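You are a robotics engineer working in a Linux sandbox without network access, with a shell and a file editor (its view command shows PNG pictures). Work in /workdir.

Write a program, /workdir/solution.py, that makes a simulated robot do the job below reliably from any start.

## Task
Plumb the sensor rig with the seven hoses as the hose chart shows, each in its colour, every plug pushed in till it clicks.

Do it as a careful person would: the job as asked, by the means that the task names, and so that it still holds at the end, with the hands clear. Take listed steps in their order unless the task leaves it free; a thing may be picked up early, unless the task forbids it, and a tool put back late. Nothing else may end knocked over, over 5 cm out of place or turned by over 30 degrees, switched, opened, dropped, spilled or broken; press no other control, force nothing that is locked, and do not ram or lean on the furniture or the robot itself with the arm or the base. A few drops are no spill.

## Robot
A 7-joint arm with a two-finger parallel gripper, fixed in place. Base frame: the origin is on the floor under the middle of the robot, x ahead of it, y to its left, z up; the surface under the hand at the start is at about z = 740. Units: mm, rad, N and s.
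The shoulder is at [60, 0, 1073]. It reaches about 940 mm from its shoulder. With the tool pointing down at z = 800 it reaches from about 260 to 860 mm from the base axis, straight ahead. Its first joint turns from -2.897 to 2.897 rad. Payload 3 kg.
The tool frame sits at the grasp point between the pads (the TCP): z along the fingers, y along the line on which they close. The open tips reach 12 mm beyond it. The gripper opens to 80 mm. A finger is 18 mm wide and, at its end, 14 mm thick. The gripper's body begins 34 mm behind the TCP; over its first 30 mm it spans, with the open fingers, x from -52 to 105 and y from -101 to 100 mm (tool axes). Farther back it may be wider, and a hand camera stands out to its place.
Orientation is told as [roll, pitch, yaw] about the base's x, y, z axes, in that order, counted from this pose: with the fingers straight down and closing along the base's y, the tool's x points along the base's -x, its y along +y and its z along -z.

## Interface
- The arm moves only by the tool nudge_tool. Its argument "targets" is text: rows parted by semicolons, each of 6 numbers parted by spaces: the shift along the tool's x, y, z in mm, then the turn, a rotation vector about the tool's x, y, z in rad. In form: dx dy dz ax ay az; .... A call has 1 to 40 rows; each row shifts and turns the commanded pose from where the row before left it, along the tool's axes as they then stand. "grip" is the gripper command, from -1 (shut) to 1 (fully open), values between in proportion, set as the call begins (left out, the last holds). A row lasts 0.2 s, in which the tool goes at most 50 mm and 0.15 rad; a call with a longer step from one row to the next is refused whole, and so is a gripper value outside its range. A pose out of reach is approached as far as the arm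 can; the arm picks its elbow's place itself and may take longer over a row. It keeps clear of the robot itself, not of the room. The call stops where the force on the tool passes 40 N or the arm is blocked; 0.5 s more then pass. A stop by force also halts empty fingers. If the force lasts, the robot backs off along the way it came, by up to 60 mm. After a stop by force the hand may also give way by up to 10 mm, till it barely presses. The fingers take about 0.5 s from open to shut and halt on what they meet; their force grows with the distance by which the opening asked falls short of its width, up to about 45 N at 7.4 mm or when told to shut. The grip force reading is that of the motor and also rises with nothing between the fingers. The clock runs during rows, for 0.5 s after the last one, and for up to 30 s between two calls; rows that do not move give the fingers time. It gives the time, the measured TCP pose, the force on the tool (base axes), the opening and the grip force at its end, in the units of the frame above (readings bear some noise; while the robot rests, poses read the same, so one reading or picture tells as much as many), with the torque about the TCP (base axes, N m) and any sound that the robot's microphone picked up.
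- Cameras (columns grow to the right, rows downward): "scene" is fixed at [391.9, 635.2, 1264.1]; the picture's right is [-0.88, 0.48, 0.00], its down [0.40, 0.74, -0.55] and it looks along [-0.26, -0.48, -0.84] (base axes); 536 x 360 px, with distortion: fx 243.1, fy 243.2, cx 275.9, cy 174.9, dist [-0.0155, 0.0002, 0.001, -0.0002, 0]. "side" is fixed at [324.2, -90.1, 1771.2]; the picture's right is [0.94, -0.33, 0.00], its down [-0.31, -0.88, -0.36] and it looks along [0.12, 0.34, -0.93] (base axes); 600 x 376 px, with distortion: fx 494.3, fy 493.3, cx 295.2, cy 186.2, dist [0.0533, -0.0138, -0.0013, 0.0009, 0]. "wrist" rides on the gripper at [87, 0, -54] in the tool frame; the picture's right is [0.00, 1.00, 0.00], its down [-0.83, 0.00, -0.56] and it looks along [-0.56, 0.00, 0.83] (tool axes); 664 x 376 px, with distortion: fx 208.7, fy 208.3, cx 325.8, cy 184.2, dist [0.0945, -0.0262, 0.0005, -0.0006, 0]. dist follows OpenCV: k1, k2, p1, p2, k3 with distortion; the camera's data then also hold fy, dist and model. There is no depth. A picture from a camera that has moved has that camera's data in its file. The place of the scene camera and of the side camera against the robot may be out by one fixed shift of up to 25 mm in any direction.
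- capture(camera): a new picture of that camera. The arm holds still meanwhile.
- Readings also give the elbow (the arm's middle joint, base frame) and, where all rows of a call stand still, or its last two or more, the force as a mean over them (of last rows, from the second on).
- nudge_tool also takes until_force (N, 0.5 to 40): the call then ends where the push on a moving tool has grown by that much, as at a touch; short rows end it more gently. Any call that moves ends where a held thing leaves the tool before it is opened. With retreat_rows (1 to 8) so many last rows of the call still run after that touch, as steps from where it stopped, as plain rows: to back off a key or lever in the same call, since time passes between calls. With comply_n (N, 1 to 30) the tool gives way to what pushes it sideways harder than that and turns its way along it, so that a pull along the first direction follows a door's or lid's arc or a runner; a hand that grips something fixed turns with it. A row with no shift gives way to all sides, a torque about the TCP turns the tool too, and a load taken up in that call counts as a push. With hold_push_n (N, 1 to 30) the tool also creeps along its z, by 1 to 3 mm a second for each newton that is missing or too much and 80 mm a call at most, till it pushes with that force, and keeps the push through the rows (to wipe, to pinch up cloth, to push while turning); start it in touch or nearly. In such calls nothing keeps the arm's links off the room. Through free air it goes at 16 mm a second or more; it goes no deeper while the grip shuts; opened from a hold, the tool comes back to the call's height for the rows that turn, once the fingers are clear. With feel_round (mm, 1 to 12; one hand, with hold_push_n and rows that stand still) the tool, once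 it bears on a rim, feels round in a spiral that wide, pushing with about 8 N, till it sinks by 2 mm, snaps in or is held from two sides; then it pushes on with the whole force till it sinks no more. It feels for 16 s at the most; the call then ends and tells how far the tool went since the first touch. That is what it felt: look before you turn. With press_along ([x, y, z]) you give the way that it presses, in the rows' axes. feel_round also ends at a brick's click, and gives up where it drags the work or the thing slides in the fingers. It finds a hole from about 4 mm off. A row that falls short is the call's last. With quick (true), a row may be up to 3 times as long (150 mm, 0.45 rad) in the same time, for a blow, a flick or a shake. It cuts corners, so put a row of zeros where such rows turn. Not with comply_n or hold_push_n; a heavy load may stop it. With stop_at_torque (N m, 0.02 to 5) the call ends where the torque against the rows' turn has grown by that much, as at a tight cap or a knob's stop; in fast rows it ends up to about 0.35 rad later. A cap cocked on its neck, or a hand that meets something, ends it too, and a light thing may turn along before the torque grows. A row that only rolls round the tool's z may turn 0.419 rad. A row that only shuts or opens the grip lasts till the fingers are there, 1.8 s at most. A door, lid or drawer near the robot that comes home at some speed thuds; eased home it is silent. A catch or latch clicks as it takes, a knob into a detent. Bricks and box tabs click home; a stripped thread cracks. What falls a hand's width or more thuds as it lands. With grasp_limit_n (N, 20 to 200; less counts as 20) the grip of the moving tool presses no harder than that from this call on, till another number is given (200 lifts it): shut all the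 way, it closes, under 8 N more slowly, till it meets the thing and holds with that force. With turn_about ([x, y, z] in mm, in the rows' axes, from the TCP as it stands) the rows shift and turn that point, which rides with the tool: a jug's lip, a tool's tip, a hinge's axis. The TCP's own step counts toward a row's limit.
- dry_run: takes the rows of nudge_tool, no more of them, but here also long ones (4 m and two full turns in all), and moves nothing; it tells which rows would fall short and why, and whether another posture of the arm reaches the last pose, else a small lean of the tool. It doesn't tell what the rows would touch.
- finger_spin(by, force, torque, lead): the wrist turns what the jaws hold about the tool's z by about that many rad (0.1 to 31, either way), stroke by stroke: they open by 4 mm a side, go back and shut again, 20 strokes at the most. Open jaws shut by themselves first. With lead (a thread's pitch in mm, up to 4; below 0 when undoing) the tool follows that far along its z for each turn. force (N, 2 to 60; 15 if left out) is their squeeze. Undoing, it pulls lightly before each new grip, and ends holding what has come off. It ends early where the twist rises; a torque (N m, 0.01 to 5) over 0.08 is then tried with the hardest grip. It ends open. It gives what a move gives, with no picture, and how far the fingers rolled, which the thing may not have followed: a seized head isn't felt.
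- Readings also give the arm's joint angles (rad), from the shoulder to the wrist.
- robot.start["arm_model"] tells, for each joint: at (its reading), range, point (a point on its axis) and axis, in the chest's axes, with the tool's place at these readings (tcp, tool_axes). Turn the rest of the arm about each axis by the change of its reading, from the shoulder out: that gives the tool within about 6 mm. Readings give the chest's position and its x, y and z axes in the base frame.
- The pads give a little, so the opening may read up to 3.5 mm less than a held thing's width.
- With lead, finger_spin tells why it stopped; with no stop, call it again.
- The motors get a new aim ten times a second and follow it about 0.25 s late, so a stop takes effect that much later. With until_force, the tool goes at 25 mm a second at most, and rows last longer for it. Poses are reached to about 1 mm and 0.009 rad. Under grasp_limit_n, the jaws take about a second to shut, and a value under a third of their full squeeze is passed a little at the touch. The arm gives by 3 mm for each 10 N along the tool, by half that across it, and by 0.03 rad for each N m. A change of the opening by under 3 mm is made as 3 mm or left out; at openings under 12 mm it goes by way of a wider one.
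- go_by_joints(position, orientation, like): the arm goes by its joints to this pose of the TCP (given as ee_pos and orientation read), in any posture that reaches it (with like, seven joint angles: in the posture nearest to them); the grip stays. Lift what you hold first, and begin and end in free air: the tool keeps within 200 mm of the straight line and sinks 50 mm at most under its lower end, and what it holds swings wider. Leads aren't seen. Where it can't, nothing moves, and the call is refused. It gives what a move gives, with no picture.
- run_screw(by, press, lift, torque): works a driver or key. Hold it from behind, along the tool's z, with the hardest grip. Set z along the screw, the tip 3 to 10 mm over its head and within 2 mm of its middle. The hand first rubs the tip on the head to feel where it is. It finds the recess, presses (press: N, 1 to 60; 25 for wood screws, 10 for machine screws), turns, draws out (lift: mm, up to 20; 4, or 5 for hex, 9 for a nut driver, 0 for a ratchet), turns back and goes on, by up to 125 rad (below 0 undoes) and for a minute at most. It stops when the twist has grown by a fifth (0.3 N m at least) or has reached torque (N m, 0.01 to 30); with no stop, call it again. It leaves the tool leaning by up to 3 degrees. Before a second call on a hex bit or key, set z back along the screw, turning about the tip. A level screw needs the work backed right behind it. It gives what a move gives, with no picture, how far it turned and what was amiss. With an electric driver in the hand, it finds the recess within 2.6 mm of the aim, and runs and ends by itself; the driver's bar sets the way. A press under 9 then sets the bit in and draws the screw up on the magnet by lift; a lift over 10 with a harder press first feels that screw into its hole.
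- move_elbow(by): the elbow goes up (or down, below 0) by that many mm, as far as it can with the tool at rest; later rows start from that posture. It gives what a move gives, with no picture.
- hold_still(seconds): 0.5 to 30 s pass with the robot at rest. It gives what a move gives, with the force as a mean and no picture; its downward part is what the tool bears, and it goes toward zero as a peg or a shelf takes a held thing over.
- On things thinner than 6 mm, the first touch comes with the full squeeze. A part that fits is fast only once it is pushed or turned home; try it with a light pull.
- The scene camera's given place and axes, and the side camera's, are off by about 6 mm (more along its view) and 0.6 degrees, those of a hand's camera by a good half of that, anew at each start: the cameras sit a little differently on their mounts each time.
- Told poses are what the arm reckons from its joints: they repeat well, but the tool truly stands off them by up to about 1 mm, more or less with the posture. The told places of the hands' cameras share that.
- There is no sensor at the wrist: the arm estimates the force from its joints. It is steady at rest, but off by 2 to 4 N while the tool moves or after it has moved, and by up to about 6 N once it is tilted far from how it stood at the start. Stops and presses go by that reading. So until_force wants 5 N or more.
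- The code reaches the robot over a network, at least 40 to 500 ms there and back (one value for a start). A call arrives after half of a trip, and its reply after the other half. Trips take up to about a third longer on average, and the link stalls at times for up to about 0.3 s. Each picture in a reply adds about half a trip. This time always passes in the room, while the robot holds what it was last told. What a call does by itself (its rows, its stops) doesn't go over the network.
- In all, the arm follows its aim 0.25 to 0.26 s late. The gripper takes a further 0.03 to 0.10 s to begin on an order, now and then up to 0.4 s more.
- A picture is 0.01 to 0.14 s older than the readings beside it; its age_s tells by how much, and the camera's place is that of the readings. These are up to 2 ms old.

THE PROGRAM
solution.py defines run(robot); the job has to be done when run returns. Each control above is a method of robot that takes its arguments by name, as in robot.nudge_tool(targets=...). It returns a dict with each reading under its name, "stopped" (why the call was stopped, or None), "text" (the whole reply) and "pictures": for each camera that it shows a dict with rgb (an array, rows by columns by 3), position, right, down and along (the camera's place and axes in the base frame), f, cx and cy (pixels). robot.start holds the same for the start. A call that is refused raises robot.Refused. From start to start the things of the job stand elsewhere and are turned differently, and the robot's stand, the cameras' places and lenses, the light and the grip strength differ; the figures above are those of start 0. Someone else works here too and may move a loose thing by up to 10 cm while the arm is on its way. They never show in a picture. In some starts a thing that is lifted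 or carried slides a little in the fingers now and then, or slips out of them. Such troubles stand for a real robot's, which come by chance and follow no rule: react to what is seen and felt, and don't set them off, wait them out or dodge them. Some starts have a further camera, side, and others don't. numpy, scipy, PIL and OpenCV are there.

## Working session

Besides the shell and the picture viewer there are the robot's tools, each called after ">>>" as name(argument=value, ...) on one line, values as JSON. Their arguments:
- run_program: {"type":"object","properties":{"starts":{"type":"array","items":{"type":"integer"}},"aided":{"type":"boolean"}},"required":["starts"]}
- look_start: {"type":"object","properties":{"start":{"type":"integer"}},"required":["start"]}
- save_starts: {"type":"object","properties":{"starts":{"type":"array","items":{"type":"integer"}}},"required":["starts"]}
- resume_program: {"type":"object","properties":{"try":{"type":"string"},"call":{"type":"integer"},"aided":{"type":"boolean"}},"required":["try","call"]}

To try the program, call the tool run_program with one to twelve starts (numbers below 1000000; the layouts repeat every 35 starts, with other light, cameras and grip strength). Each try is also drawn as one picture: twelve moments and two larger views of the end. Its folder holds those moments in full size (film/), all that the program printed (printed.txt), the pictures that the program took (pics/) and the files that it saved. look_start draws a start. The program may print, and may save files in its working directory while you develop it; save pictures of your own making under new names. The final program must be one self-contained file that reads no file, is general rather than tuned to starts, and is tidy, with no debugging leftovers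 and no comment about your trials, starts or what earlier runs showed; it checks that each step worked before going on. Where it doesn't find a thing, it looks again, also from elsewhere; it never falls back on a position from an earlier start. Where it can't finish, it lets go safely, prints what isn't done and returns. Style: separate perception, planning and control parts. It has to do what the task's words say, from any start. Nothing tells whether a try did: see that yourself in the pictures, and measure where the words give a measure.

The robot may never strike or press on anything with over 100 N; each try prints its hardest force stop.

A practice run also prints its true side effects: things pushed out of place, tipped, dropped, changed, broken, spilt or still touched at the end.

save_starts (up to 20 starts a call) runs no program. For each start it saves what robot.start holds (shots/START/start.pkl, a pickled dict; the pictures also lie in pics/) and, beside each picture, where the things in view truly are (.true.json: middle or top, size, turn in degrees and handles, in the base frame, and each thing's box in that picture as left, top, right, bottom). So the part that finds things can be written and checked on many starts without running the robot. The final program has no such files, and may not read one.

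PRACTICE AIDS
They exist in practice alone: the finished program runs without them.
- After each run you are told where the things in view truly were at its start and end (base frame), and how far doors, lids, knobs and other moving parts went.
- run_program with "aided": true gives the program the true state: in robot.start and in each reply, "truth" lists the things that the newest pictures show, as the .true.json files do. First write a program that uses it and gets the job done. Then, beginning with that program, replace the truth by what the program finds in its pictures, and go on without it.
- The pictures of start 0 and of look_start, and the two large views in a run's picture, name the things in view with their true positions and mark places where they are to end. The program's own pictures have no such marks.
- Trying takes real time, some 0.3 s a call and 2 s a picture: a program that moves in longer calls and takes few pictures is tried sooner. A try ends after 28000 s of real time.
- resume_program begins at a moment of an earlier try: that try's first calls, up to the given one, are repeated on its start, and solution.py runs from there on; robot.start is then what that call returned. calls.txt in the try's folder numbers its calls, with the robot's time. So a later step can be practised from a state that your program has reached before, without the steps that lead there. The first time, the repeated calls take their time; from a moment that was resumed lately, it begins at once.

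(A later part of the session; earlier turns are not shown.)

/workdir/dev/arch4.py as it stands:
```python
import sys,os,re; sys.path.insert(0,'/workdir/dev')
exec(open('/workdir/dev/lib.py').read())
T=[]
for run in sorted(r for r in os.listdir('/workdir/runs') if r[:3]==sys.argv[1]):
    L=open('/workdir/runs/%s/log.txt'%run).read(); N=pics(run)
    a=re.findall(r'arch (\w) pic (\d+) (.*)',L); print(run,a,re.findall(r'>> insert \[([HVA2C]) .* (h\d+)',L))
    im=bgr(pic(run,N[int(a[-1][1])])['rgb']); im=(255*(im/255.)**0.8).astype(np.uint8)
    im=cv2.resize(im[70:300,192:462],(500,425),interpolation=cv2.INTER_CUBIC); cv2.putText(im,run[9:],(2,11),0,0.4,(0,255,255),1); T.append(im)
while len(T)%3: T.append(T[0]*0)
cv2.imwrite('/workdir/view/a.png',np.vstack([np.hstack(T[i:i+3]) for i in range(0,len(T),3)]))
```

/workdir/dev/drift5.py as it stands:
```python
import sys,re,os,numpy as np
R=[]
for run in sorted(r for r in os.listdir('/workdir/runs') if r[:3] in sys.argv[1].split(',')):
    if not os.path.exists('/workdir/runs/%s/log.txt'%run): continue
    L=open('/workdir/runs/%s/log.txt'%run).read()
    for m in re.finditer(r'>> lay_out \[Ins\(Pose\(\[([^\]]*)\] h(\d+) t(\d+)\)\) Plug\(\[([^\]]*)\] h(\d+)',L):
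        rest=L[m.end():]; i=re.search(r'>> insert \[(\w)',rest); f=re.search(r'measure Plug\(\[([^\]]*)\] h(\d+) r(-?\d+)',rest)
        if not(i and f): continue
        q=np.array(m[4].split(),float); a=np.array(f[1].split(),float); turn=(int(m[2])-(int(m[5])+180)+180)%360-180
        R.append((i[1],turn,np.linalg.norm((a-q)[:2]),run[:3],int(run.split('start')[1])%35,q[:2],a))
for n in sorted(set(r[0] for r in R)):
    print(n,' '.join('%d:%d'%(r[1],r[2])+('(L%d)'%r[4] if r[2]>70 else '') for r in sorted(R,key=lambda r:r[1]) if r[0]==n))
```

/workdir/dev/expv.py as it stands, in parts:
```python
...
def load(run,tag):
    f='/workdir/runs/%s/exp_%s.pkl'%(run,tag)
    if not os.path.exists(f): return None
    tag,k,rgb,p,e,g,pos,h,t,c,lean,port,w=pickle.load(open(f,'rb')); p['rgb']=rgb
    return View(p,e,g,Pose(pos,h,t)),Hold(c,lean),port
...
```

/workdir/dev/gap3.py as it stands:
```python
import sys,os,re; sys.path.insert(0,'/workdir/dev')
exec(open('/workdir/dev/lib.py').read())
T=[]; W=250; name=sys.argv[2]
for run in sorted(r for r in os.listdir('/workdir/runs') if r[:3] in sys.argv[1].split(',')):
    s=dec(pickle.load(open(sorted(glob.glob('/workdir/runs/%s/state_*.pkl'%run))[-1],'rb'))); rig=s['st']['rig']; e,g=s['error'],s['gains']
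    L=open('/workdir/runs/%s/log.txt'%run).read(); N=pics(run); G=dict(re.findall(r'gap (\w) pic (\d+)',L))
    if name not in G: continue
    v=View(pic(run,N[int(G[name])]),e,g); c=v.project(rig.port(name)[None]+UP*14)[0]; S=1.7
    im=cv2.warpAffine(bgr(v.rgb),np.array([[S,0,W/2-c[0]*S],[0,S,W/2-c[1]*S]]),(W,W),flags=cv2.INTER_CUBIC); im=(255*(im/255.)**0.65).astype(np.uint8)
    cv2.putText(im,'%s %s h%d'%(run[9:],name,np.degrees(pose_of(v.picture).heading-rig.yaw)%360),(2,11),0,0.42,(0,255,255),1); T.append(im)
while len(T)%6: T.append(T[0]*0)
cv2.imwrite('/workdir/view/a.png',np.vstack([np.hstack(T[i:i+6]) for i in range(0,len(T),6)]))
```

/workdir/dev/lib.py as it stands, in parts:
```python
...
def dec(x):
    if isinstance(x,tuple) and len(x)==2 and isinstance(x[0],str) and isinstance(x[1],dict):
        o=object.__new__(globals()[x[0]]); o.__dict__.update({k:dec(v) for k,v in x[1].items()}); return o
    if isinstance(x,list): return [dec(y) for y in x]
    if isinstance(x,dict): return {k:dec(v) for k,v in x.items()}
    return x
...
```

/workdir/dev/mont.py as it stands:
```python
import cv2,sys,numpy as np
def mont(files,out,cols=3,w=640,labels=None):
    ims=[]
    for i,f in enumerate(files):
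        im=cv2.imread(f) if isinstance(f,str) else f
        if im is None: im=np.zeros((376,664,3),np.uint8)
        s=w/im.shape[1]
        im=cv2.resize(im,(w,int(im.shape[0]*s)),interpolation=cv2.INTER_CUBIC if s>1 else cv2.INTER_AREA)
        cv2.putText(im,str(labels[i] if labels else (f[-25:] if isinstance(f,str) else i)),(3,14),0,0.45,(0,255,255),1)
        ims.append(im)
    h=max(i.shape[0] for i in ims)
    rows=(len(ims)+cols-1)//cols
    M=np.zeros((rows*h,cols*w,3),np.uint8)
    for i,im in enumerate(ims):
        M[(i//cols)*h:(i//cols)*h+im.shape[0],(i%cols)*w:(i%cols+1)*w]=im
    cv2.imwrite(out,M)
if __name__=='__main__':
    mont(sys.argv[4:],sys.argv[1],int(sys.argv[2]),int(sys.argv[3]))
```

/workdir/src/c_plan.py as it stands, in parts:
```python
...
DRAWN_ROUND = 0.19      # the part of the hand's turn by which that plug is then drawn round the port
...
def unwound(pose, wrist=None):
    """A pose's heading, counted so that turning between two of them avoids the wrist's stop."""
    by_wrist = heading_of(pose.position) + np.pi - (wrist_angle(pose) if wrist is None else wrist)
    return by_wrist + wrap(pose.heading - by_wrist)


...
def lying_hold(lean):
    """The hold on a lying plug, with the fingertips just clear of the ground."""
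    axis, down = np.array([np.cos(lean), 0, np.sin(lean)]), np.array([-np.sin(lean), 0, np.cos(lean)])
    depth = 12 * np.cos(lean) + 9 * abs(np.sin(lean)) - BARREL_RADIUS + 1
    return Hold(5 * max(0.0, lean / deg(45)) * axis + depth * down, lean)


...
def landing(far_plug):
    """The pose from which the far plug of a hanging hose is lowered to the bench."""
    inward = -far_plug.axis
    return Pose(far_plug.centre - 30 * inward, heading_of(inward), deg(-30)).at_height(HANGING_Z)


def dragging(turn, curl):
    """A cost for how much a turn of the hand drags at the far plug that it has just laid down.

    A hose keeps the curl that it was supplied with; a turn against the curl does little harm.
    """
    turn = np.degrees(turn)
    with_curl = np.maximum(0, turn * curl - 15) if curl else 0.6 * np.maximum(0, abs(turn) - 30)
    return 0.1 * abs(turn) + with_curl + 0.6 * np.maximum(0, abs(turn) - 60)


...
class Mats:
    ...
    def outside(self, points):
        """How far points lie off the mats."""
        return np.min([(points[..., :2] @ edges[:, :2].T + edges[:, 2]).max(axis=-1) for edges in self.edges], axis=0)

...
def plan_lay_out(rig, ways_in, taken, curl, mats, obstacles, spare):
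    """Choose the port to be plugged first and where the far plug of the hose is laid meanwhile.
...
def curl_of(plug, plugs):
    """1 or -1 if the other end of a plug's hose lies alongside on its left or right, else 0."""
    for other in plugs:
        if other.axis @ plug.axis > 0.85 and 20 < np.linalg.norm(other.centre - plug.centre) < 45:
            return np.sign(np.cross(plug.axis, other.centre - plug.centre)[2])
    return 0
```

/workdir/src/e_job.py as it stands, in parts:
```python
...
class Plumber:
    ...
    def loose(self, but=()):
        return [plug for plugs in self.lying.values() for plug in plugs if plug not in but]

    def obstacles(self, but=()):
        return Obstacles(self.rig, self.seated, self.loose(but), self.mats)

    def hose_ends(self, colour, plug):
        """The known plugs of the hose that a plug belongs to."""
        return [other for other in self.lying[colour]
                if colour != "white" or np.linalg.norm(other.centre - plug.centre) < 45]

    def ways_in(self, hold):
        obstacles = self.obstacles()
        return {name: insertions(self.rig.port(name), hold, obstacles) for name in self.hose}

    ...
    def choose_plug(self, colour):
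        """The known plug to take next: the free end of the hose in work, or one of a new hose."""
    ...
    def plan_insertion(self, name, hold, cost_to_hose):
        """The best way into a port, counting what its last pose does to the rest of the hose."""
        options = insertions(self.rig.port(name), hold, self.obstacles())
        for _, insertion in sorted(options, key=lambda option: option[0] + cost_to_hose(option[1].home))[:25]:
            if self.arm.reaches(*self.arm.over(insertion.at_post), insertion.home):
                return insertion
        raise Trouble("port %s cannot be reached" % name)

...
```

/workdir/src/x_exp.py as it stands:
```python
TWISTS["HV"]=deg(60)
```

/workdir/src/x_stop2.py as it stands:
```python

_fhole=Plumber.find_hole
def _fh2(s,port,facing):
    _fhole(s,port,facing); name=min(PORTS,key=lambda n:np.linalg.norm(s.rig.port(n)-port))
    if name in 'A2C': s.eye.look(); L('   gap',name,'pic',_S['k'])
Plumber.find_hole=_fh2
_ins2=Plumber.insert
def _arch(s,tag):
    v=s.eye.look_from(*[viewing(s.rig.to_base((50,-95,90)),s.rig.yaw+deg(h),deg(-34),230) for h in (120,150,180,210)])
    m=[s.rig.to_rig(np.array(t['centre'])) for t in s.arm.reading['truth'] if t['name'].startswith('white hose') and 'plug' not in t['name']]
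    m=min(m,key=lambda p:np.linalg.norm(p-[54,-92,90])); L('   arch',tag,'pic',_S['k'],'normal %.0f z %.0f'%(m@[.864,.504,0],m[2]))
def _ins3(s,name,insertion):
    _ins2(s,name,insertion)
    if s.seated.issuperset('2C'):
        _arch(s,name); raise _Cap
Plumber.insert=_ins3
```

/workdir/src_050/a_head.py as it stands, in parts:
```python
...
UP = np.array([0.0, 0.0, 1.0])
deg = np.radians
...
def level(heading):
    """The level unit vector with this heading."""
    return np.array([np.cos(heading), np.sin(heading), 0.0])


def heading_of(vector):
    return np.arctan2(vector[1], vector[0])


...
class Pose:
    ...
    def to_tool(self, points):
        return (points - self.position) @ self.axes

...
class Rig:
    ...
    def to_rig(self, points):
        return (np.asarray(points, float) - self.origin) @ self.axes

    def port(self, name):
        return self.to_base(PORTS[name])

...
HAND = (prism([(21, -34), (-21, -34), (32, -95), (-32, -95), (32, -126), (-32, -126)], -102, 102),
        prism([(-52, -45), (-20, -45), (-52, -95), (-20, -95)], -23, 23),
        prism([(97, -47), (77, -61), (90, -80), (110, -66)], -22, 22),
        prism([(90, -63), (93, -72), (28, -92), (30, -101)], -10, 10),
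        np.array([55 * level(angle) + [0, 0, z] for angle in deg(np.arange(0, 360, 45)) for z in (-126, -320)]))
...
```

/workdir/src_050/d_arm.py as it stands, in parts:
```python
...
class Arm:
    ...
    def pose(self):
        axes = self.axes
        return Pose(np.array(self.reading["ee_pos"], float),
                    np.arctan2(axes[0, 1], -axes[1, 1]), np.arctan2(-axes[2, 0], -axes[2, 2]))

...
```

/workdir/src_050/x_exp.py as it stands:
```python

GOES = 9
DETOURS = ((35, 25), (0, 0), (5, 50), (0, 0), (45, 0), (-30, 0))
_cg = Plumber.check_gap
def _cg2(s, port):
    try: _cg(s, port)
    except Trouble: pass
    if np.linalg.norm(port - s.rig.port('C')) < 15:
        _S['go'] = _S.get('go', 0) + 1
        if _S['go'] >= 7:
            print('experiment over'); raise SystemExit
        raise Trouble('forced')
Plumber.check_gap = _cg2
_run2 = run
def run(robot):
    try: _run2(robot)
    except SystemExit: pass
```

```bash
cd /workdir; cat > dev/t_plan2.py <<'EOF'
import os
os.environ['OMP_NUM_THREADS']='1'; os.environ['OPENBLAS_NUM_THREADS']='1'
exec(open('/workdir/dev/lib.py').read())
from multiprocessing import Pool
def F(r,x): return '(%d %d h%d)'%(*r.to_rig(x.centre)[:2],np.degrees(heading_of(x.axis)-r.yaw)%360)
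class A:
    def reaches(s,*a): return True
    def over(s,p): return [p]
old=dragging
def new(turn,curl): return old(turn,curl)+3*np.maximum(0,abs(np.degrees(turn))-78)
def one(job):
    global dragging
    lay,run=job; seen=set(); out=[]
    for f in sorted(glob.glob('/workdir/runs/%s/state_*_plug_next.pkl'%run)):
        try: s=dec(pickle.load(open(f,'rb')))
        except Exception as e: continue
        st=s['st']; colour=s['args'][0]
        if st['hose'] in seen or st['hose'] not in('FG','HV','PE'): continue
        seen.add(st['hose']); res=[]
        for dragging in (old,new):
            p=object.__new__(Plumber); p.__dict__.update(st); p.arm=A(); r=p.rig; p.tried=[]; p.expected={}
            k=p.choose_plug(colour)
            ends=p.hose_ends(colour,k); curl=curl_of(k,ends); hold=lying_hold(deg(45))
            c,name,pl=plan_lay_out(r,p.ways_in(hold),k,curl,p.mats,p.obstacles(ends),p.loose(ends))
            u=unwound(landing(pl)); i=p.plan_insertion(name,hold,lambda h:dragging(unwound(h)-u,curl)).home
            b=heading_of(pl.axis)+DRAWN_ROUND*(unwound(i)-u); fin=r.port(name)+220*level(b)
            t=np.degrees(unwound(i)-u)
            res.append('%s%s i%d/%d turn %d curl %d mat %d c%d'%(name,F(r,pl),np.degrees(i.heading-r.yaw)%360,np.degrees(i.tilt),t,curl,p.mats.outside(fin),c))
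            if abs(t)<76: break
        out.append('%s %s'%(st['hose'],' => '.join(res) if len(res)>1 else 'turn %d'%t))
    return '%2d %s  '%(lay,run)+' | '.join(out)
best={}
for run in sorted(os.listdir('/workdir/runs')):
    n=len(glob.glob('/workdir/runs/%s/state_*_plug_next.pkl'%run))
    if run[:3]>='036' and n>=13: best[int(run.split('start')[1])%35]=run
print(sorted(set(range(35))-set(best)))
with Pool(os.cpu_count()) as P:
    for l in P.imap(one,sorted(best.items())): print(l,flush=True)
EOF
nproc; time timeout 550 python3 dev/t_plan2.py
```

```text
2
[17, 19, 24, 25, 26, 29, 30, 32, 33]
 0 049_start196735  FG turn 57 | HV turn 63 | PE turn -58
 1 049_start464906  FG turn 68 | HV H(-15 -366 h235) i132/25 turn 77 curl -1 mat -8 c66 => H(-15 -366 h235) i132/25 turn 77 curl -1 mat -8 c66 | PE turn 4
 2 045_start518772  FG turn 39 | HV turn 45 | PE turn -58
 3 049_start441003  FG turn 58 | HV turn 68 | PE turn 4
 4 049_start932579  FG turn 64 | HV turn 73 | PE turn -3
 5 049_start705780  FG turn 58 | HV turn 58 | PE turn -58
 6 049_start656361  FG turn 45 | HV turn 50 | PE turn -58
 7 045_start35007  FG turn 45 | HV turn 50 | PE turn -59
 8 049_start126953  FG turn 50 | HV turn 44 | PE turn -60
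 9 045_start678204  FG turn 58 | HV turn -9 | PE turn -59
10 049_start849705  FG turn 49 | HV turn 56 | PE turn -58
11 049_start121391  FG turn 57 | HV turn -12 | PE turn -63
12 045_start773862  FG turn 68 | HV turn 25 | PE turn 0
13 049_start543948  FG turn 57 | HV turn -10 | PE turn -58
14 049_start939729  FG turn 38 | HV turn 40 | PE turn -59
15 045_start140015  FG turn 45 | HV turn 36 | PE turn -61
16 037_start175016  FG turn 62 | HV turn 58 | PE turn -64
18 037_start210018  FG turn 59 | HV turn 66 | PE turn -63
20 037_start245020  FG turn 67 | HV turn 70 | PE turn -58
21 045_start280021  FG turn 56 | HV turn 62 | PE turn 0
22 037_start385022  FG G(-8 -323 h238) i138/20 turn 79 curl -1 mat 25 c156 => G(-8 -323 h238) i128/29 turn 70 curl -1 mat 18 c156 | HV H(-44 -343 h226) i138/20 turn 92 curl -1 mat 4 c90 => H(-44 -343 h226) i118/29 turn 72 curl -1 mat -10 c90 | PE turn 6
23 045_start157523  FG turn 35 | HV turn 38 | PE turn -59
27 045_start367527  FG turn 50 | HV turn 57 | PE turn -59
28 037_start315028  FG turn 45 | HV turn 48 | PE turn -59
31 045_start350031  FG turn 26 | HV turn 35 | PE turn -59
34 049_start146719  FG turn 67 | HV H(-34 -351 h229) i131/25 turn 82 curl -1 mat -16 c74 => H(-25 -359 h232) i131/25 turn 79 curl -1 mat -6 c75 | PE turn 6
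real	3m43.950s
user	7m8.632s
sys	0m0.190s
```

```bash
cd /workdir; cat dev/ed.py; python3 - <<'EOF'
s=open('/workdir/src/c_plan.py').read()
a='''    A hose keeps the curl that it was supplied with; a turn against the curl does little harm.
'''
b='''    A hose keeps the curl that it was supplied with; a turn against the curl does little harm,
    but a full quarter turn either way flings the plug aside.
'''
assert a in s; s=s.replace(a,b)
a='''    return 0.1 * abs(turn) + with_curl + 0.6 * np.maximum(0, abs(turn) - 60)
'''
b='''    return 0.1 * abs(turn) + with_curl + 0.6 * np.maximum(0, abs(turn) - 60) + 3 * np.maximum(0, abs(turn) - 80)
'''
assert a in s; s=s.replace(a,b)
open('/workdir/src/c_plan.py','w').write(s)
EOF
echo 'TWISTS["HV"]=deg(35)' > src/x_exp.py; sh dev/mk.sh src/x_log.py src/x_stop2.py src/x_exp.py
```

```text
def sub(f,*pairs):
    f='/workdir/src/'+f; s=open(f).read()
    for a,b in zip(pairs[::2],pairs[1::2]):
        assert a in s,(f,a)
        s=s.replace(a,b)
    open(f,'w').write(s)
def cut(f,start,end,new):
    f='/workdir/src/'+f; s=open(f).read(); a=s.index(start); b=s.index(end,a) if end else len(s)
    open(f,'w').write(s[:a]+new+s[b:])
1927 solution.py
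```

>>> run_program(starts=[122067,648366,35007,70008,247013,385022], aided=true)

```text
start 122067: the program ran to its end; ended at 769 s after 452 calls; force stops 0; side effects: none; picture: runs/054_start122067/film.png
truly, at the start (base frame, mm): red hose middle [274.0, 555.0, 751.0]; red hose plug middle [311.0, 469.0, 754.0], turned 34.0 degrees; red hose plug middle [343.0, 491.0, 754.0], turned -145.0 degrees; white hose middle [846.0, 116.0, 751.0]; white hose plug middle [769.0, 169.0, 754.0], turned -135.0 degrees; white hose plug middle [796.0, 195.0, 754.0], turned 44.0 degrees; white hose middle [782.0, 53.0, 751.0]; white hose plug middle [704.0, 106.0, 754.0], turned -135.0 degrees; white hose plug middle [731.0, 133.0, 754.0], turned 44.0 degrees; white hose middle [717.0, -9.0, 751.0]; white hose plug middle [639.0, 44.0, 754.0], turned -135.0 degrees; white hose plug middle [666.0, 70.0, 754.0], turned 44.0 degrees; yellow hose middle [215.0, 514.0, 751.0]; yellow hose plug middle [252.0, 428.0, 754.0], turned -143.0 degrees; yellow hose plug middle [283.0, 449.0, 754.0], turned -144.0 degrees; green hose middle [393.0, 637.0, 751.0]
truly, at the end (base frame, mm): red hose middle [274.0, 555.0, 751.0]; red hose plug middle [311.0, 469.0, 755.0], turned 37.0 degrees; red hose plug middle [343.0, 491.0, 755.0], turned -146.0 degrees; white hose middle [678.0, 382.0, 831.0]; white hose plug middle [672.0, 369.0, 810.0], turned -163.0 degrees; white hose plug middle [617.0, 398.0, 810.0], turned 121.0 degrees; white hose middle [615.0, 329.0, 829.0]; white hose plug middle [714.0, 346.0, 811.0], turned -163.0 degrees; white hose plug middle [502.0, 339.0, 806.0], turned 136.0 degrees; white hose middle [717.0, -10.0, 751.0];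 white hose plug middle [639.0, 44.0, 755.0], turned -136.0 degrees; white hose plug middle [667.0, 70.0, 755.0], turned 45.0 degrees; yellow hose middle [614.0, 296.0, 849.0]; yellow hose plug middle [550.0, 349.0, 805.0], turned -155.0 degrees; yellow hose plug middle [592.0, 256.0, 796.0], turned -9.0 degrees; green hose middle [393.0, 637.0, 751.0]
_path>._Cap

seated 24ACFGHV

start 648366: the program ran to its end; ended at 908 s after 488 calls; force stops 0; side effects: none; picture: runs/054_start648366/film.png
truly, at the start (base frame, mm): red hose middle [233.0, 501.0, 751.0]; red hose plug middle [274.0, 417.0, 754.0], turned 38.0 degrees; red hose plug middle [304.0, 440.0, 754.0], turned -142.0 degrees; white hose middle [795.0, 94.0, 751.0]; white hose plug middle [719.0, 149.0, 754.0], turned -137.0 degrees; white hose plug middle [747.0, 175.0, 754.0], turned 42.0 degrees; white hose middle [728.0, 33.0, 751.0]; white hose plug middle [652.0, 89.0, 754.0], turned -137.0 degrees; white hose plug middle [680.0, 114.0, 754.0], turned 42.0 degrees; white hose middle [662.0, -27.0, 751.0]; white hose plug middle [586.0, 28.0, 754.0], turned -137.0 degrees; white hose plug middle [614.0, 54.0, 754.0], turned 42.0 degrees; yellow hose middle [176.0, 456.0, 751.0]; yellow hose plug middle [218.0, 372.0, 754.0], turned -140.0 degrees; yellow hose plug middle [248.0, 396.0, 754.0], turned -141.0 degrees; green hose middle [346.0, 589.0, 751.0]
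truly, at the end (base frame, mm): red hose middle [233.0, 501.0, 751.0]; red hose plug middle [274.0, 417.0, 754.0], turned 38.0 degrees; red hose plug middle [304.0, 440.0, 754.0], turned -142.0 degrees; white hose middle [641.0, 364.0, 844.0]; white hose plug middle [634.0, 322.0, 811.0], turned -167.0 degrees; white hose plug middle [581.0, 354.0, 810.0], turned 141.0 degrees; white hose middle [582.0, 281.0, 826.0]; white hose plug middle [675.0, 296.0, 810.0], turned -165.0 degrees; white hose plug middle [463.0, 300.0, 806.0], turned 129.0 degrees; white hose middle [662.0, -27.0, 751.0]; white hose plug middle [586.0, 28.0, 755.0], turned -138.0 degrees; white hose plug middle [614.0, 54.0, 755.0], turned 42.0 degrees; yellow hose middle [499.0, 246.0, 834.0]; yellow hose plug middle [549.0, 213.0, 796.0], turned -16.0 degrees; yellow hose plug middle [512.0, 309.0, 805.0], turned -86.0 degrees; green hose middle [346.0, 589.0, 751.0]
_path>._Cap

seated 24ACFGHV

start 35007: the program ran to its end; ended at 852 s after 453 calls; force stops 0; side effects: none; picture: runs/054_start35007/film.png
truly, at the start (base frame, mm): red hose middle [260.0, 433.0, 751.0]; red hose plug middle [296.0, 346.0, 754.0], turned 34.0 degrees; red hose plug middle [327.0, 368.0, 754.0], turned -146.0 degrees; white hose middle [807.0, 20.0, 751.0]; white hose plug middle [731.0, 76.0, 754.0], turned -138.0 degrees; white hose plug middle [760.0, 101.0, 754.0], turned 41.0 degrees; white hose middle [739.0, -40.0, 751.0]; white hose plug middle [664.0, 16.0, 754.0], turned -138.0 degrees; white hose plug middle [693.0, 42.0, 754.0], turned 41.0 degrees; white hose middle [672.0, -99.0, 751.0]; white hose plug middle [597.0, -43.0, 754.0], turned -138.0 degrees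; white hose plug middle [625.0, -18.0, 754.0], turned 41.0 degrees; yellow hose middle [200.0, 392.0, 751.0]; yellow hose plug middle [236.0, 306.0, 754.0], turned -144.0 degrees; yellow hose plug middle [267.0, 327.0, 754.0], turned -144.0 degrees; green hose middle [379.0, 513.0, 751.0]
truly, at the end (base frame, mm): red hose middle [260.0, 433.0, 751.0]; red hose plug middle [296.0, 346.0, 754.0], turned 34.0 degrees; red hose plug middle [327.0, 368.0, 754.0], turned -146.0 degrees; white hose middle [653.0, 216.0, 837.0]; white hose plug middle [627.0, 188.0, 810.0], turned 174.0 degrees; white hose plug middle [586.0, 234.0, 811.0], turned 123.0 degrees; white hose middle [560.0, 174.0, 820.0]; white hose plug middle [658.0, 152.0, 810.0], turned -172.0 degrees; white hose plug middle [457.0, 219.0, 807.0], turned 142.0 degrees; white hose middle [672.0, -100.0, 751.0]; white hose plug middle [597.0, -43.0, 755.0], turned -139.0 degrees; white hose plug middle [625.0, -18.0, 755.0], turned -145.0 degrees; yellow hose middle [472.0, 159.0, 841.0]; yellow hose plug middle [513.0, 110.0, 795.0], turned -26.0 degrees; yellow hose plug middle [507.0, 212.0, 806.0], turned -109.0 degrees; green hose middle [379.0, 514.0, 751.0]
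_path>._Cap

seated 24ACFGHV

start 70008: the program ran to its end; ended at 872 s after 477 calls; force stops 0; side effects: none; picture: runs/054_start70008/film.png
truly, at the start (base frame, mm): red hose middle [287.0, 479.0, 751.0]; red hose plug middle [318.0, 390.0, 754.0], turned 31.0 degrees; red hose plug middle [351.0, 410.0, 754.0], turned -149.0 degrees; white hose middle [836.0, 55.0, 751.0]; white hose plug middle [757.0, 105.0, 754.0], turned -133.0 degrees; white hose plug middle [783.0, 133.0, 754.0], turned 46.0 degrees; white hose middle [774.0, -10.0, 751.0]; white hose plug middle [694.0, 40.0, 754.0], turned -133.0 degrees; white hose plug middle [721.0, 68.0, 754.0], turned 46.0 degrees; white hose middle [711.0, -75.0, 751.0]; white hose plug middle [632.0, -25.0, 754.0], turned -133.0 degrees; white hose plug middle [658.0, 3.0, 754.0], turned 46.0 degrees; yellow hose middle [225.0, 441.0, 751.0]; yellow hose plug middle [257.0, 353.0, 754.0], turned -147.0 degrees; yellow hose plug middle [289.0, 373.0, 754.0], turned -148.0 degrees; green hose middle [411.0, 553.0, 751.0]
truly, at the end (base frame, mm): red hose middle [287.0, 479.0, 751.0]; red hose plug middle [318.0, 390.0, 754.0], turned 31.0 degrees; red hose plug middle [351.0, 410.0, 754.0], turned -149.0 degrees; white hose middle [708.0, 263.0, 851.0]; white hose plug middle [678.0, 232.0, 810.0], turned -165.0 degrees; white hose plug middle [640.0, 281.0, 810.0], turned 121.0 degrees; white hose middle [609.0, 230.0, 819.0]; white hose plug middle [708.0, 194.0, 809.0], turned 116.0 degrees; white hose plug middle [510.0, 272.0, 806.0], turned 152.0 degrees; white hose middle [711.0, -75.0, 751.0]; white hose plug middle [632.0, -24.0, 755.0], turned -135.0 degrees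; white hose plug middle [658.0, 3.0, 755.0], turned 46.0 degrees; yellow hose middle [525.0, 210.0, 840.0]; yellow hose plug middle [560.0, 160.0, 795.0], turned -35.0 degrees; yellow hose plug middle [559.0, 263.0, 806.0], turned -106.0 degrees; green hose middle [411.0, 553.0, 751.0]
_path>._Cap

seated 24ACFGHV

start 247013: the program ran to its end; ended at 792 s after 479 calls; force stops 0; side effects: none; picture: runs/054_start247013/film.png
truly, at the start (base frame, mm): red hose middle [216.0, 448.0, 751.0]; red hose plug middle [262.0, 366.0, 754.0], turned 41.0 degrees; red hose plug middle [291.0, 391.0, 754.0], turned -138.0 degrees; white hose middle [794.0, 70.0, 751.0]; white hose plug middle [715.0, 122.0, 754.0], turned -135.0 degrees; white hose plug middle [742.0, 149.0, 754.0], turned 44.0 degrees; white hose middle [729.0, 7.0, 751.0]; white hose plug middle [651.0, 59.0, 754.0], turned -135.0 degrees; white hose plug middle [678.0, 86.0, 754.0], turned 44.0 degrees; white hose middle [665.0, -56.0, 751.0]; white hose plug middle [587.0, -4.0, 754.0], turned -135.0 degrees; white hose plug middle [614.0, 23.0, 754.0], turned 44.0 degrees; yellow hose middle [162.0, 400.0, 751.0]; yellow hose plug middle [208.0, 319.0, 754.0], turned -137.0 degrees; yellow hose plug middle [237.0, 344.0, 754.0], turned -137.0 degrees; green hose middle [324.0, 543.0, 751.0]
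truly, at the end (base frame, mm): red hose middle [216.0, 448.0, 751.0]; red hose plug middle [262.0, 366.0, 755.0], turned 43.0 degrees; red hose plug middle [291.0, 391.0, 755.0], turned -140.0 degrees; white hose middle [651.0, 330.0, 838.0]; white hose plug middle [637.0, 290.0, 810.0], turned -172.0 degrees; white hose plug middle [590.0, 330.0, 809.0], turned 133.0 degrees; white hose middle [574.0, 267.0, 824.0]; white hose plug middle [673.0, 259.0, 810.0], turned 175.0 degrees; white hose plug middle [464.0, 297.0, 806.0], turned 136.0 degrees; white hose middle [665.0, -56.0, 751.0]; white hose plug middle [587.0, -4.0, 755.0], turned 45.0 degrees; white hose plug middle [614.0, 23.0, 755.0], turned 45.0 degrees; yellow hose middle [489.0, 239.0, 835.0]; yellow hose plug middle [535.0, 197.0, 795.0], turned -16.0 degrees; yellow hose plug middle [514.0, 297.0, 806.0], turned -97.0 degrees; green hose middle [324.0, 543.0, 751.0]
_path>._Cap

seated 24ACFGHV

start 385022: the program ran to its end; ended at 890 s after 513 calls; force stops 0; side effects: none; picture: runs/054_start385022/film.png
truly, at the start (base frame, mm): red hose middle [275.0, 555.0, 751.0]; red hose plug middle [311.0, 469.0, 754.0], turned 34.0 degrees; red hose plug middle [343.0, 491.0, 754.0], turned -145.0 degrees; white hose middle [846.0, 116.0, 751.0]; white hose plug middle [769.0, 169.0, 754.0], turned -135.0 degrees; white hose plug middle [796.0, 195.0, 754.0], turned 44.0 degrees; white hose middle [782.0, 53.0, 751.0]; white hose plug middle [704.0, 106.0, 754.0], turned -135.0 degrees; white hose plug middle [731.0, 133.0, 754.0], turned 44.0 degrees; white hose middle [717.0, -9.0, 751.0]; white hose plug middle [639.0, 44.0, 754.0], turned -135.0 degrees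; white hose plug middle [666.0, 70.0, 754.0], turned 44.0 degrees; yellow hose middle [215.0, 514.0, 751.0]; yellow hose plug middle [252.0, 428.0, 754.0], turned -143.0 degrees; yellow hose plug middle [283.0, 449.0, 754.0], turned -144.0 degrees; green hose middle [393.0, 637.0, 751.0]
truly, at the end (base frame, mm): red hose middle [275.0, 555.0, 751.0]; red hose plug middle [312.0, 469.0, 754.0], turned 35.0 degrees; red hose plug middle [343.0, 491.0, 755.0], turned -145.0 degrees; white hose middle [681.0, 404.0, 828.0]; white hose plug middle [672.0, 369.0, 810.0], turned -167.0 degrees; white hose plug middle [617.0, 398.0, 810.0], turned 139.0 degrees; white hose middle [614.0, 331.0, 827.0]; white hose plug middle [714.0, 346.0, 810.0], turned -174.0 degrees; white hose plug middle [502.0, 339.0, 806.0], turned 138.0 degrees; white hose middle [717.0, -9.0, 751.0]; white hose plug middle [639.0, 44.0, 755.0], turned -137.0 degrees; white hose plug middle [667.0, 70.0, 755.0], turned -140.0 degrees; yellow hose middle [617.0, 305.0, 844.0]; yellow hose plug middle [550.0, 349.0, 805.0], turned -157.0 degrees; yellow hose plug middle [592.0, 256.0, 796.0], turned -4.0 degrees; green hose middle [393.0, 637.0, 751.0]
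_path>._Cap

seated 24ACFGHV
```

```bash
cd /workdir; ls runs | tail -7; python3 dev/gap3.py 054 2; cp view/a.png view/g2.png; python3 dev/gap3.py 054 A; cp view/a.png view/gA.png; python3 dev/gap3.py 054 C; cp view/a.png view/gC.png
python3 dev/arch4.py 054
python3 -c "
import cv2,numpy as np
cv2.imwrite('view/b.png',np.vstack([cv2.imread('view/g%s.png'%k) for k in 'AC2']))"
python3 dev/drift5.py 054; grep -c TROUBLE runs/054*/log.txt; grep -h TROUBLE runs/054*/log.txt | cut -c1-160
```

```text
053_start932579
054_start122067
054_start247013
054_start35007
054_start385022
054_start648366
054_start70008
054_start122067 [('2', '81', 'normal -13 z 90')] [('H', 'h128'), ('V', 'h158'), ('A', 'h128'), ('C', 'h118'), ('2', 'h358')]
054_start247013 [('2', '78', 'normal -10 z 84')] [('H', 'h131'), ('V', 'h151'), ('A', 'h131'), ('C', 'h121'), ('2', 'h1')]
054_start35007 [('2', '80', 'normal -11 z 80')] [('H', 'h139'), ('V', 'h159'), ('A', 'h129'), ('C', 'h119'), ('2', 'h359')]
054_start385022 [('2', '78', 'normal -12 z 89')] [('H', 'h128'), ('V', 'h158'), ('A', 'h128'), ('C', 'h118'), ('2', 'h358')]
054_start648366 [('2', '84', 'normal -18 z 86')] [('H', 'h131'), ('V', 'h151'), ('A', 'h81'), ('C', 'h111'), ('2', 'h1')]
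054_start70008 [('2', '82', 'normal -4 z 78')] [('H', 'h72'), ('V', 'h152'), ('A', 'h132'), ('C', 'h112'), ('2', 'h2')]
A -1:32 23:34 29:35 42:38 49:32 49:37
C 12:12 13:6 14:10 23:3 27:26 27:26
G 48:27 51:26 60:36 70:35 80:37 80:38
H -16:16 51:34 66:35 79:32 82:32 82:36
runs/054_start122067/log.txt:0
runs/054_start247013/log.txt:0
runs/054_start35007/log.txt:0
runs/054_start385022/log.txt:0
runs/054_start648366/log.txt:2
runs/054_start70008/log.txt:0
 550.7 seat TROUBLE there is no room beside the port Pose([  23 -150   94] h81 t20)
 572.2 seat TROUBLE there is no room beside the port Pose([  23 -150   93] h81 t20)
```

View /workdir/view/b.png

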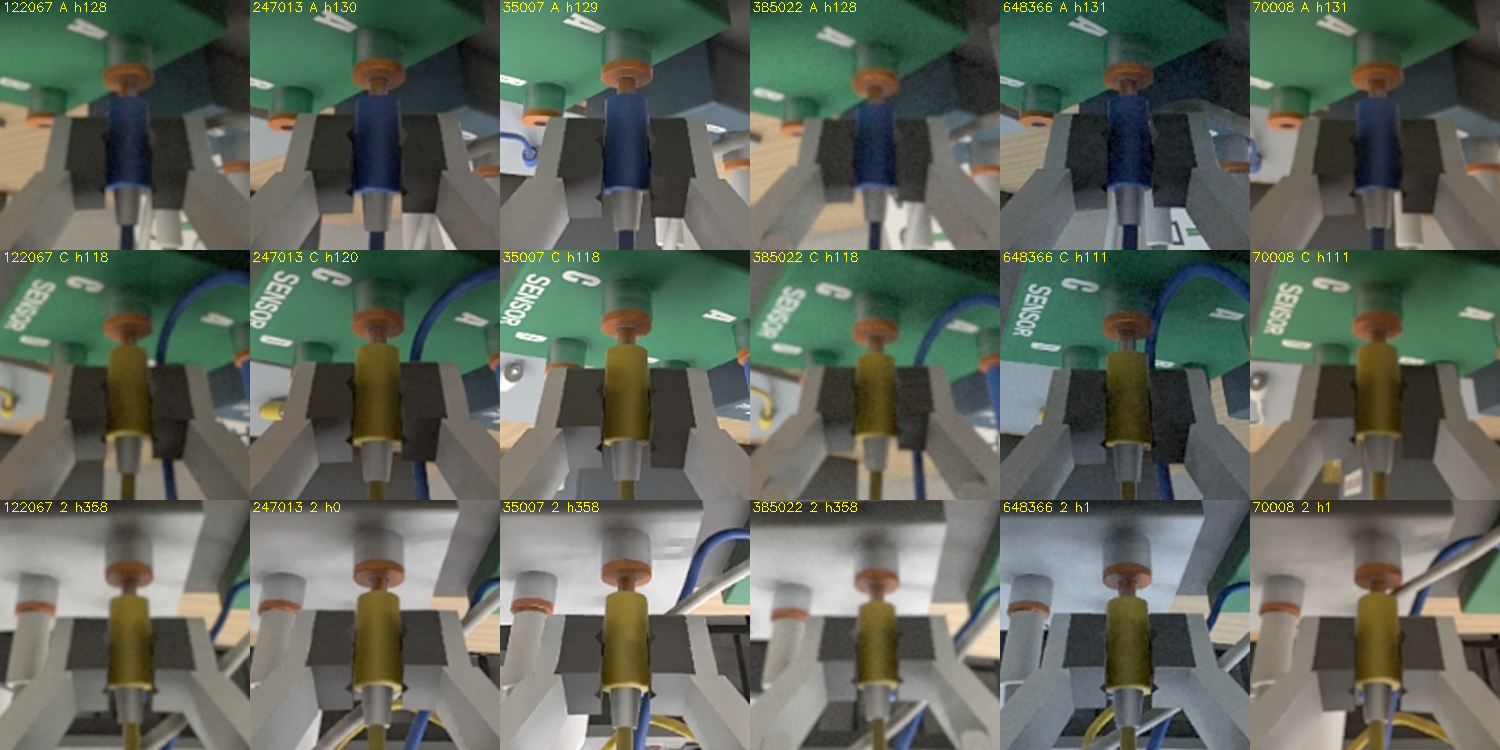

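View /workdir/view/a.png

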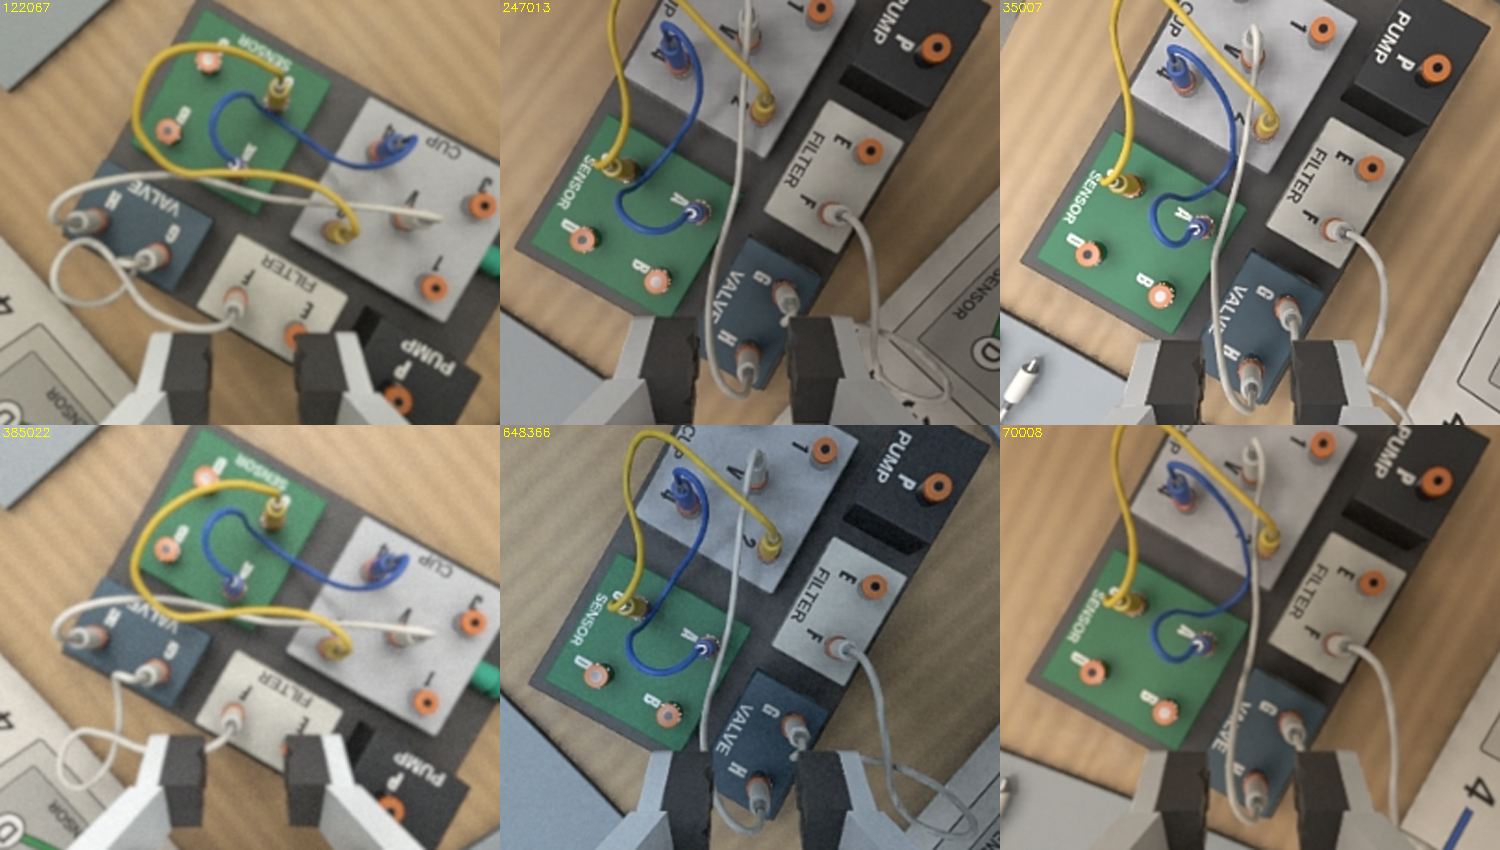

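```bash
cd /workdir; grep -n -A32 ">> insert \[A" runs/054_start648366/log.txt | cut -c1-200; echo; grep -h "TROUBLE" runs/05[1-3]_start648366/log.txt runs/049*/log.txt runs/051*/log.txt | cut -c1-130; echo; for r in runs/04[5-9]* runs/05[1-4]*; do [ -f $r/log.txt ] && grep -h -o ">> insert \[A Ins(Pose(\[[^]]*\] h[0-9]* t[0-9]*" $r/log.txt | head -1 | sed "s|.*h\([0-9]*\) t\([0-9]*\)|$(basename $r) h\1 t\2 noroom $(grep -c 'no room' $r/log.txt)|"; done | awk '{print $2,$3,$4,$5,$1}' | sort -t h -k2 -n | head -24
```

```text
116: 532.2 >> insert [A Ins(Pose([  25 -136   68] h81 t20))] call 274 q [ 1.1  0.4 -0.6  2.2 -0.2  0.6  1.4] skew 0.57
117- 533.6    elbow q [ 1.1  0.4 -0.6  2.2 -0.2  0.6  1.4] skew 0.57 > q [ 0.9  0.3 -0.4  2.2 -0.4  0.6  1.5] skew 0.32 
118- 533.6    pic 48
119- 535.6    pic 49
120- 537.1    pic 50
121- 537.1 sight slide -1.6 y 0.3 score 0.57 port 0.90 [-0.2 -0.8  0. ] pic 50
122- 548.8    turn_upright failed  ball [-29.6   0.7   7.7] F [ 3.4 -0.3  0.2]
123- 550.7 seat TROUBLE there is no room beside the port Pose([  23 -150   94] h81 t20)
124- 554.5    pic 51
125- 556.5    pic 52
126- 558.8    pic 53
127- 558.8 sight slide 0.1 y -0.1 score 0.66 port 0.34 [ 0.  -0.4  0. ] pic 53
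128- 570.3    turn_upright failed  ball [-30.    0.6   6.1] F [ 2.2 -1.9  0.2]
129- 572.2 seat TROUBLE there is no room beside the port Pose([  23 -150   93] h81 t20)
130- 576.3    pic 54
131- 581.5    pic 55
132- 583.1    pic 56
133- 583.1 sight slide 0.1 y 0.1 score 0.56 port 0.87 [-0.1 -1.   0. ] pic 56
134- 593.2    turn_upright None  Hold([-6.3  0.3 10.6] 73) ball [-9.6 -0.8  6.8] F [-0.6  0.6 -2.6] 
135- 602.5    find_hole None 0.4 2.2  ball [ 0.3 -0.8  0. ] F [-0.5 -0.4 -0.3] 
136- 602.5    pic 57
137- 602.5    gap A pic 57
138- 611.5    push True   ball [-0.2 -0.4 -6.4] F [-3.5 -0.9  2.1] 9@26 14@25 18@24 18@22 21@21 2@21
139- 611.5 seat  -> None
140- 620.8 >> plug_next [blue] call 331 q [ 0.6  0.1 -0.1  2.3 -0.2  0.4  0.5] skew 0.08
141- 624.9 unfold q [ 0.6  0.1 -0.1  2.3 -0.2  0.4  0.5] skew 0.08 > q [ 0.5 -0.5  0.   2.5  0.   1.1 -0.7] skew 0.02 
142- 627.5    pic 58
143- 629.7    pic 59
144- 629.7 loose_plugs  -> [Plug([  13 -367   14] h271 r-0)]
145- 636.6    pic 60
146- 639.4    pic 61
147- 639.4 measure Plug([  13 -366   16] h271 r0)  side 0.91 pic 61
148- 647.7    pic 62

 530.6 seat TROUBLE there is no room beside the port Pose([  22 -151   97] h81 t20)
 553.9 seat TROUBLE there is no room beside the port Pose([  23 -149   92] h81 t20)
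 553.9 seat TROUBLE there is no room beside the port Pose([  22 -149   94] h81 t20)
 535.6 seat TROUBLE there is no room beside the port Pose([  23 -150   96] h81 t20)
 276.2 seat TROUBLE the plug has slid in the fingers Pose([ 105 -192  120] h71 t15)
 276.2 insert TROUBLE the plug has slid in the fingers Pose([ 105 -192  120] h71 t15)
 276.2 plug_next TROUBLE the plug has slid in the fingers Pose([ 105 -192  120] h71 t15)
1216.7 pick TROUBLE a pose was out of reach Pose([-144  293  185] h78 t-44)
1216.7 plug_next TROUBLE a pose was out of reach Pose([-144  293  185] h78 t-44)
1055.0 seat TROUBLE there is no room beside the port Pose([  37 -143   95] h255 t20)
 492.2 seat TROUBLE there is no room beside the port Pose([  23 -150   93] h78 t20)
 530.6 seat TROUBLE there is no room beside the port Pose([  22 -151   97] h81 t20)
 553.9 seat TROUBLE there is no room beside the port Pose([  23 -149   92] h81 t20)

h78 t20 noroom 0 053_start122067
h78 t20 noroom 1 051_start122067
h78 t20 noroom 1 052_start122067
h80 t20 noroom 0 045_start773862
h81 t20 noroom 1 052_start648366
h81 t20 noroom 1 053_start648366
h81 t20 noroom 2 051_start648366
h81 t20 noroom 2 054_start648366
h82 t20 noroom 0 045_start420034
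h82 t20 noroom 0 049_start146719
h82 t20 noroom 0 051_start146719
h83 t20 noroom 0 045_start486886
h83 t20 noroom 0 045_start805748
h83 t20 noroom 0 049_start464906
h84 t20 noroom 0 049_start543948
h125 t20 noroom 0 045_start518772
h125 t20 noroom 0 049_start196735
h125 t20 noroom 0 051_start932579
h125 t20 noroom 0 053_start932579
h125 t20 noroom 1 049_start932579
h126 t20 noroom 0 045_start350031
h126 t20 noroom 0 049_start939729
h127 t20 noroom 0 045_start367527
h128 t20 noroom 0 049_start121391
```

```bash
cd /workdir; cat > dev/stub.py <<'EOF'
import os,re
exec(open('/workdir/dev/lib.py').read())
planes=[np.unique(ConvexHull(p).equations.round(6),axis=0) for p in HAND]
def headroom(pose,rig,seated):
    best=(99,'')
    for n in seated:
        hs=np.arange(33,90,1.); P=pose.to_tool(rig.port(n)+np.outer(hs,UP))
        g=np.min([(P@pl[:,:3].T+pl[:,3]).max(axis=1) for pl in planes],axis=0)
        if (g<3).any(): best=min(best,(hs[np.argmax(g<3)],n))
    return best
R={}
for run in sorted(r for r in os.listdir('/workdir/runs') if r[:3] in ('045','049','051','052','053','054')):
    L=open('/workdir/runs/%s/log.txt'%run).read()
    for f in sorted(glob.glob('/workdir/runs/%s/state_*_insert.pkl'%run)):
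        s=dec(pickle.load(open(f,'rb'))); rig=s['st']['rig']; name,ins=s['args']; call=int(f.split('_')[-2])
        seg=L[re.search(r'>> insert .* call %d '%call,L).end():].split('>> ')[0]
        h=min(headroom(p,rig,s['st']['seated']) for p in (ins.at_post,ins.home))
        R.setdefault(name,[]).append((int(h[0]),h[1],int(np.degrees(ins.home.heading-rig.yaw)%360),'no room' in seg))
for n,v in R.items():
    c={}
    for h,o,hd,t in v: c.setdefault((h//4*4,o,round(hd/20)*20),[]).append(t)
    print(n,' '.join('%d%s/h%d:%d of %d;'%(*k,sum(t),len(t)) for k,t in sorted(c.items())))
EOF
python3 dev/stub.py
```

```text
G 96/h120:0 of 3; 96/h140:0 of 43;
F 96/h140:0 of 46;
H 40G/h120:0 of 4; 40G/h140:0 of 7; 44G/h120:0 of 4; 44G/h140:0 of 23; 48G/h60:0 of 1; 48G/h120:0 of 2; 48G/h140:0 of 1; 52G/h60:0 of 2; 56G/h80:0 of 4; 60G/h60:0 of 1;
V 441/h120:0 of 1; 96/h120:0 of 27; 96/h140:0 of 2; 96/h160:0 of 6; 96/h180:0 of 10;
A 36F/h120:0 of 5; 36G/h80:6 of 15; 40F/h120:0 of 19; 40F/h140:0 of 4; 44F/h140:0 of 3;
4 96/h180:0 of 21; 96/h200:0 of 15;
C 48A/h60:0 of 1; 48V/h60:0 of 1; 56A/h120:0 of 17; 60A/h120:0 of 9; 724/h120:0 of 2; 804/h120:0 of 5; 844/h120:0 of 1;
2 444/h100:0 of 3; 44V/h80:0 of 2; 44V/h100:0 of 2; 484/h100:0 of 1; 524/h80:0 of 1; 56A/h360:0 of 3; 56V/h20:0 of 2; 60A/h0:0 of 11; 60A/h360:0 of 10; 60V/h0:0 of 1;
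1 402/h320:0 of 2; 44V/h260:0 of 2; 44V/h280:0 of 15; 482/h320:0 of 2; 484/h320:0 of 2; 522/h280:0 of 1;
B 36H/h260:0 of 4; 40H/h240:0 of 3; 40H/h260:1 of 17;
3 40V/h280:0 of 4; 441/h280:0 of 10; 442/h240:0 of 1; 44V/h260:0 of 3; 44V/h280:0 of 4; 481/h280:0 of 2;
D 48B/h260:0 of 9; 48B/h280:0 of 15;
P 442/h220:0 of 7; 442/h240:0 of 5; 482/h220:0 of 2; 482/h240:0 of 3; 602/h300:0 of 1; 721/h300:0 of 3; 96/h300:0 of 3;
E 442/h200:0 of 1; 44A/h220:0 of 3; 44F/h200:0 of 5; 44F/h220:0 of 14; 44G/h200:0 of 1;
```

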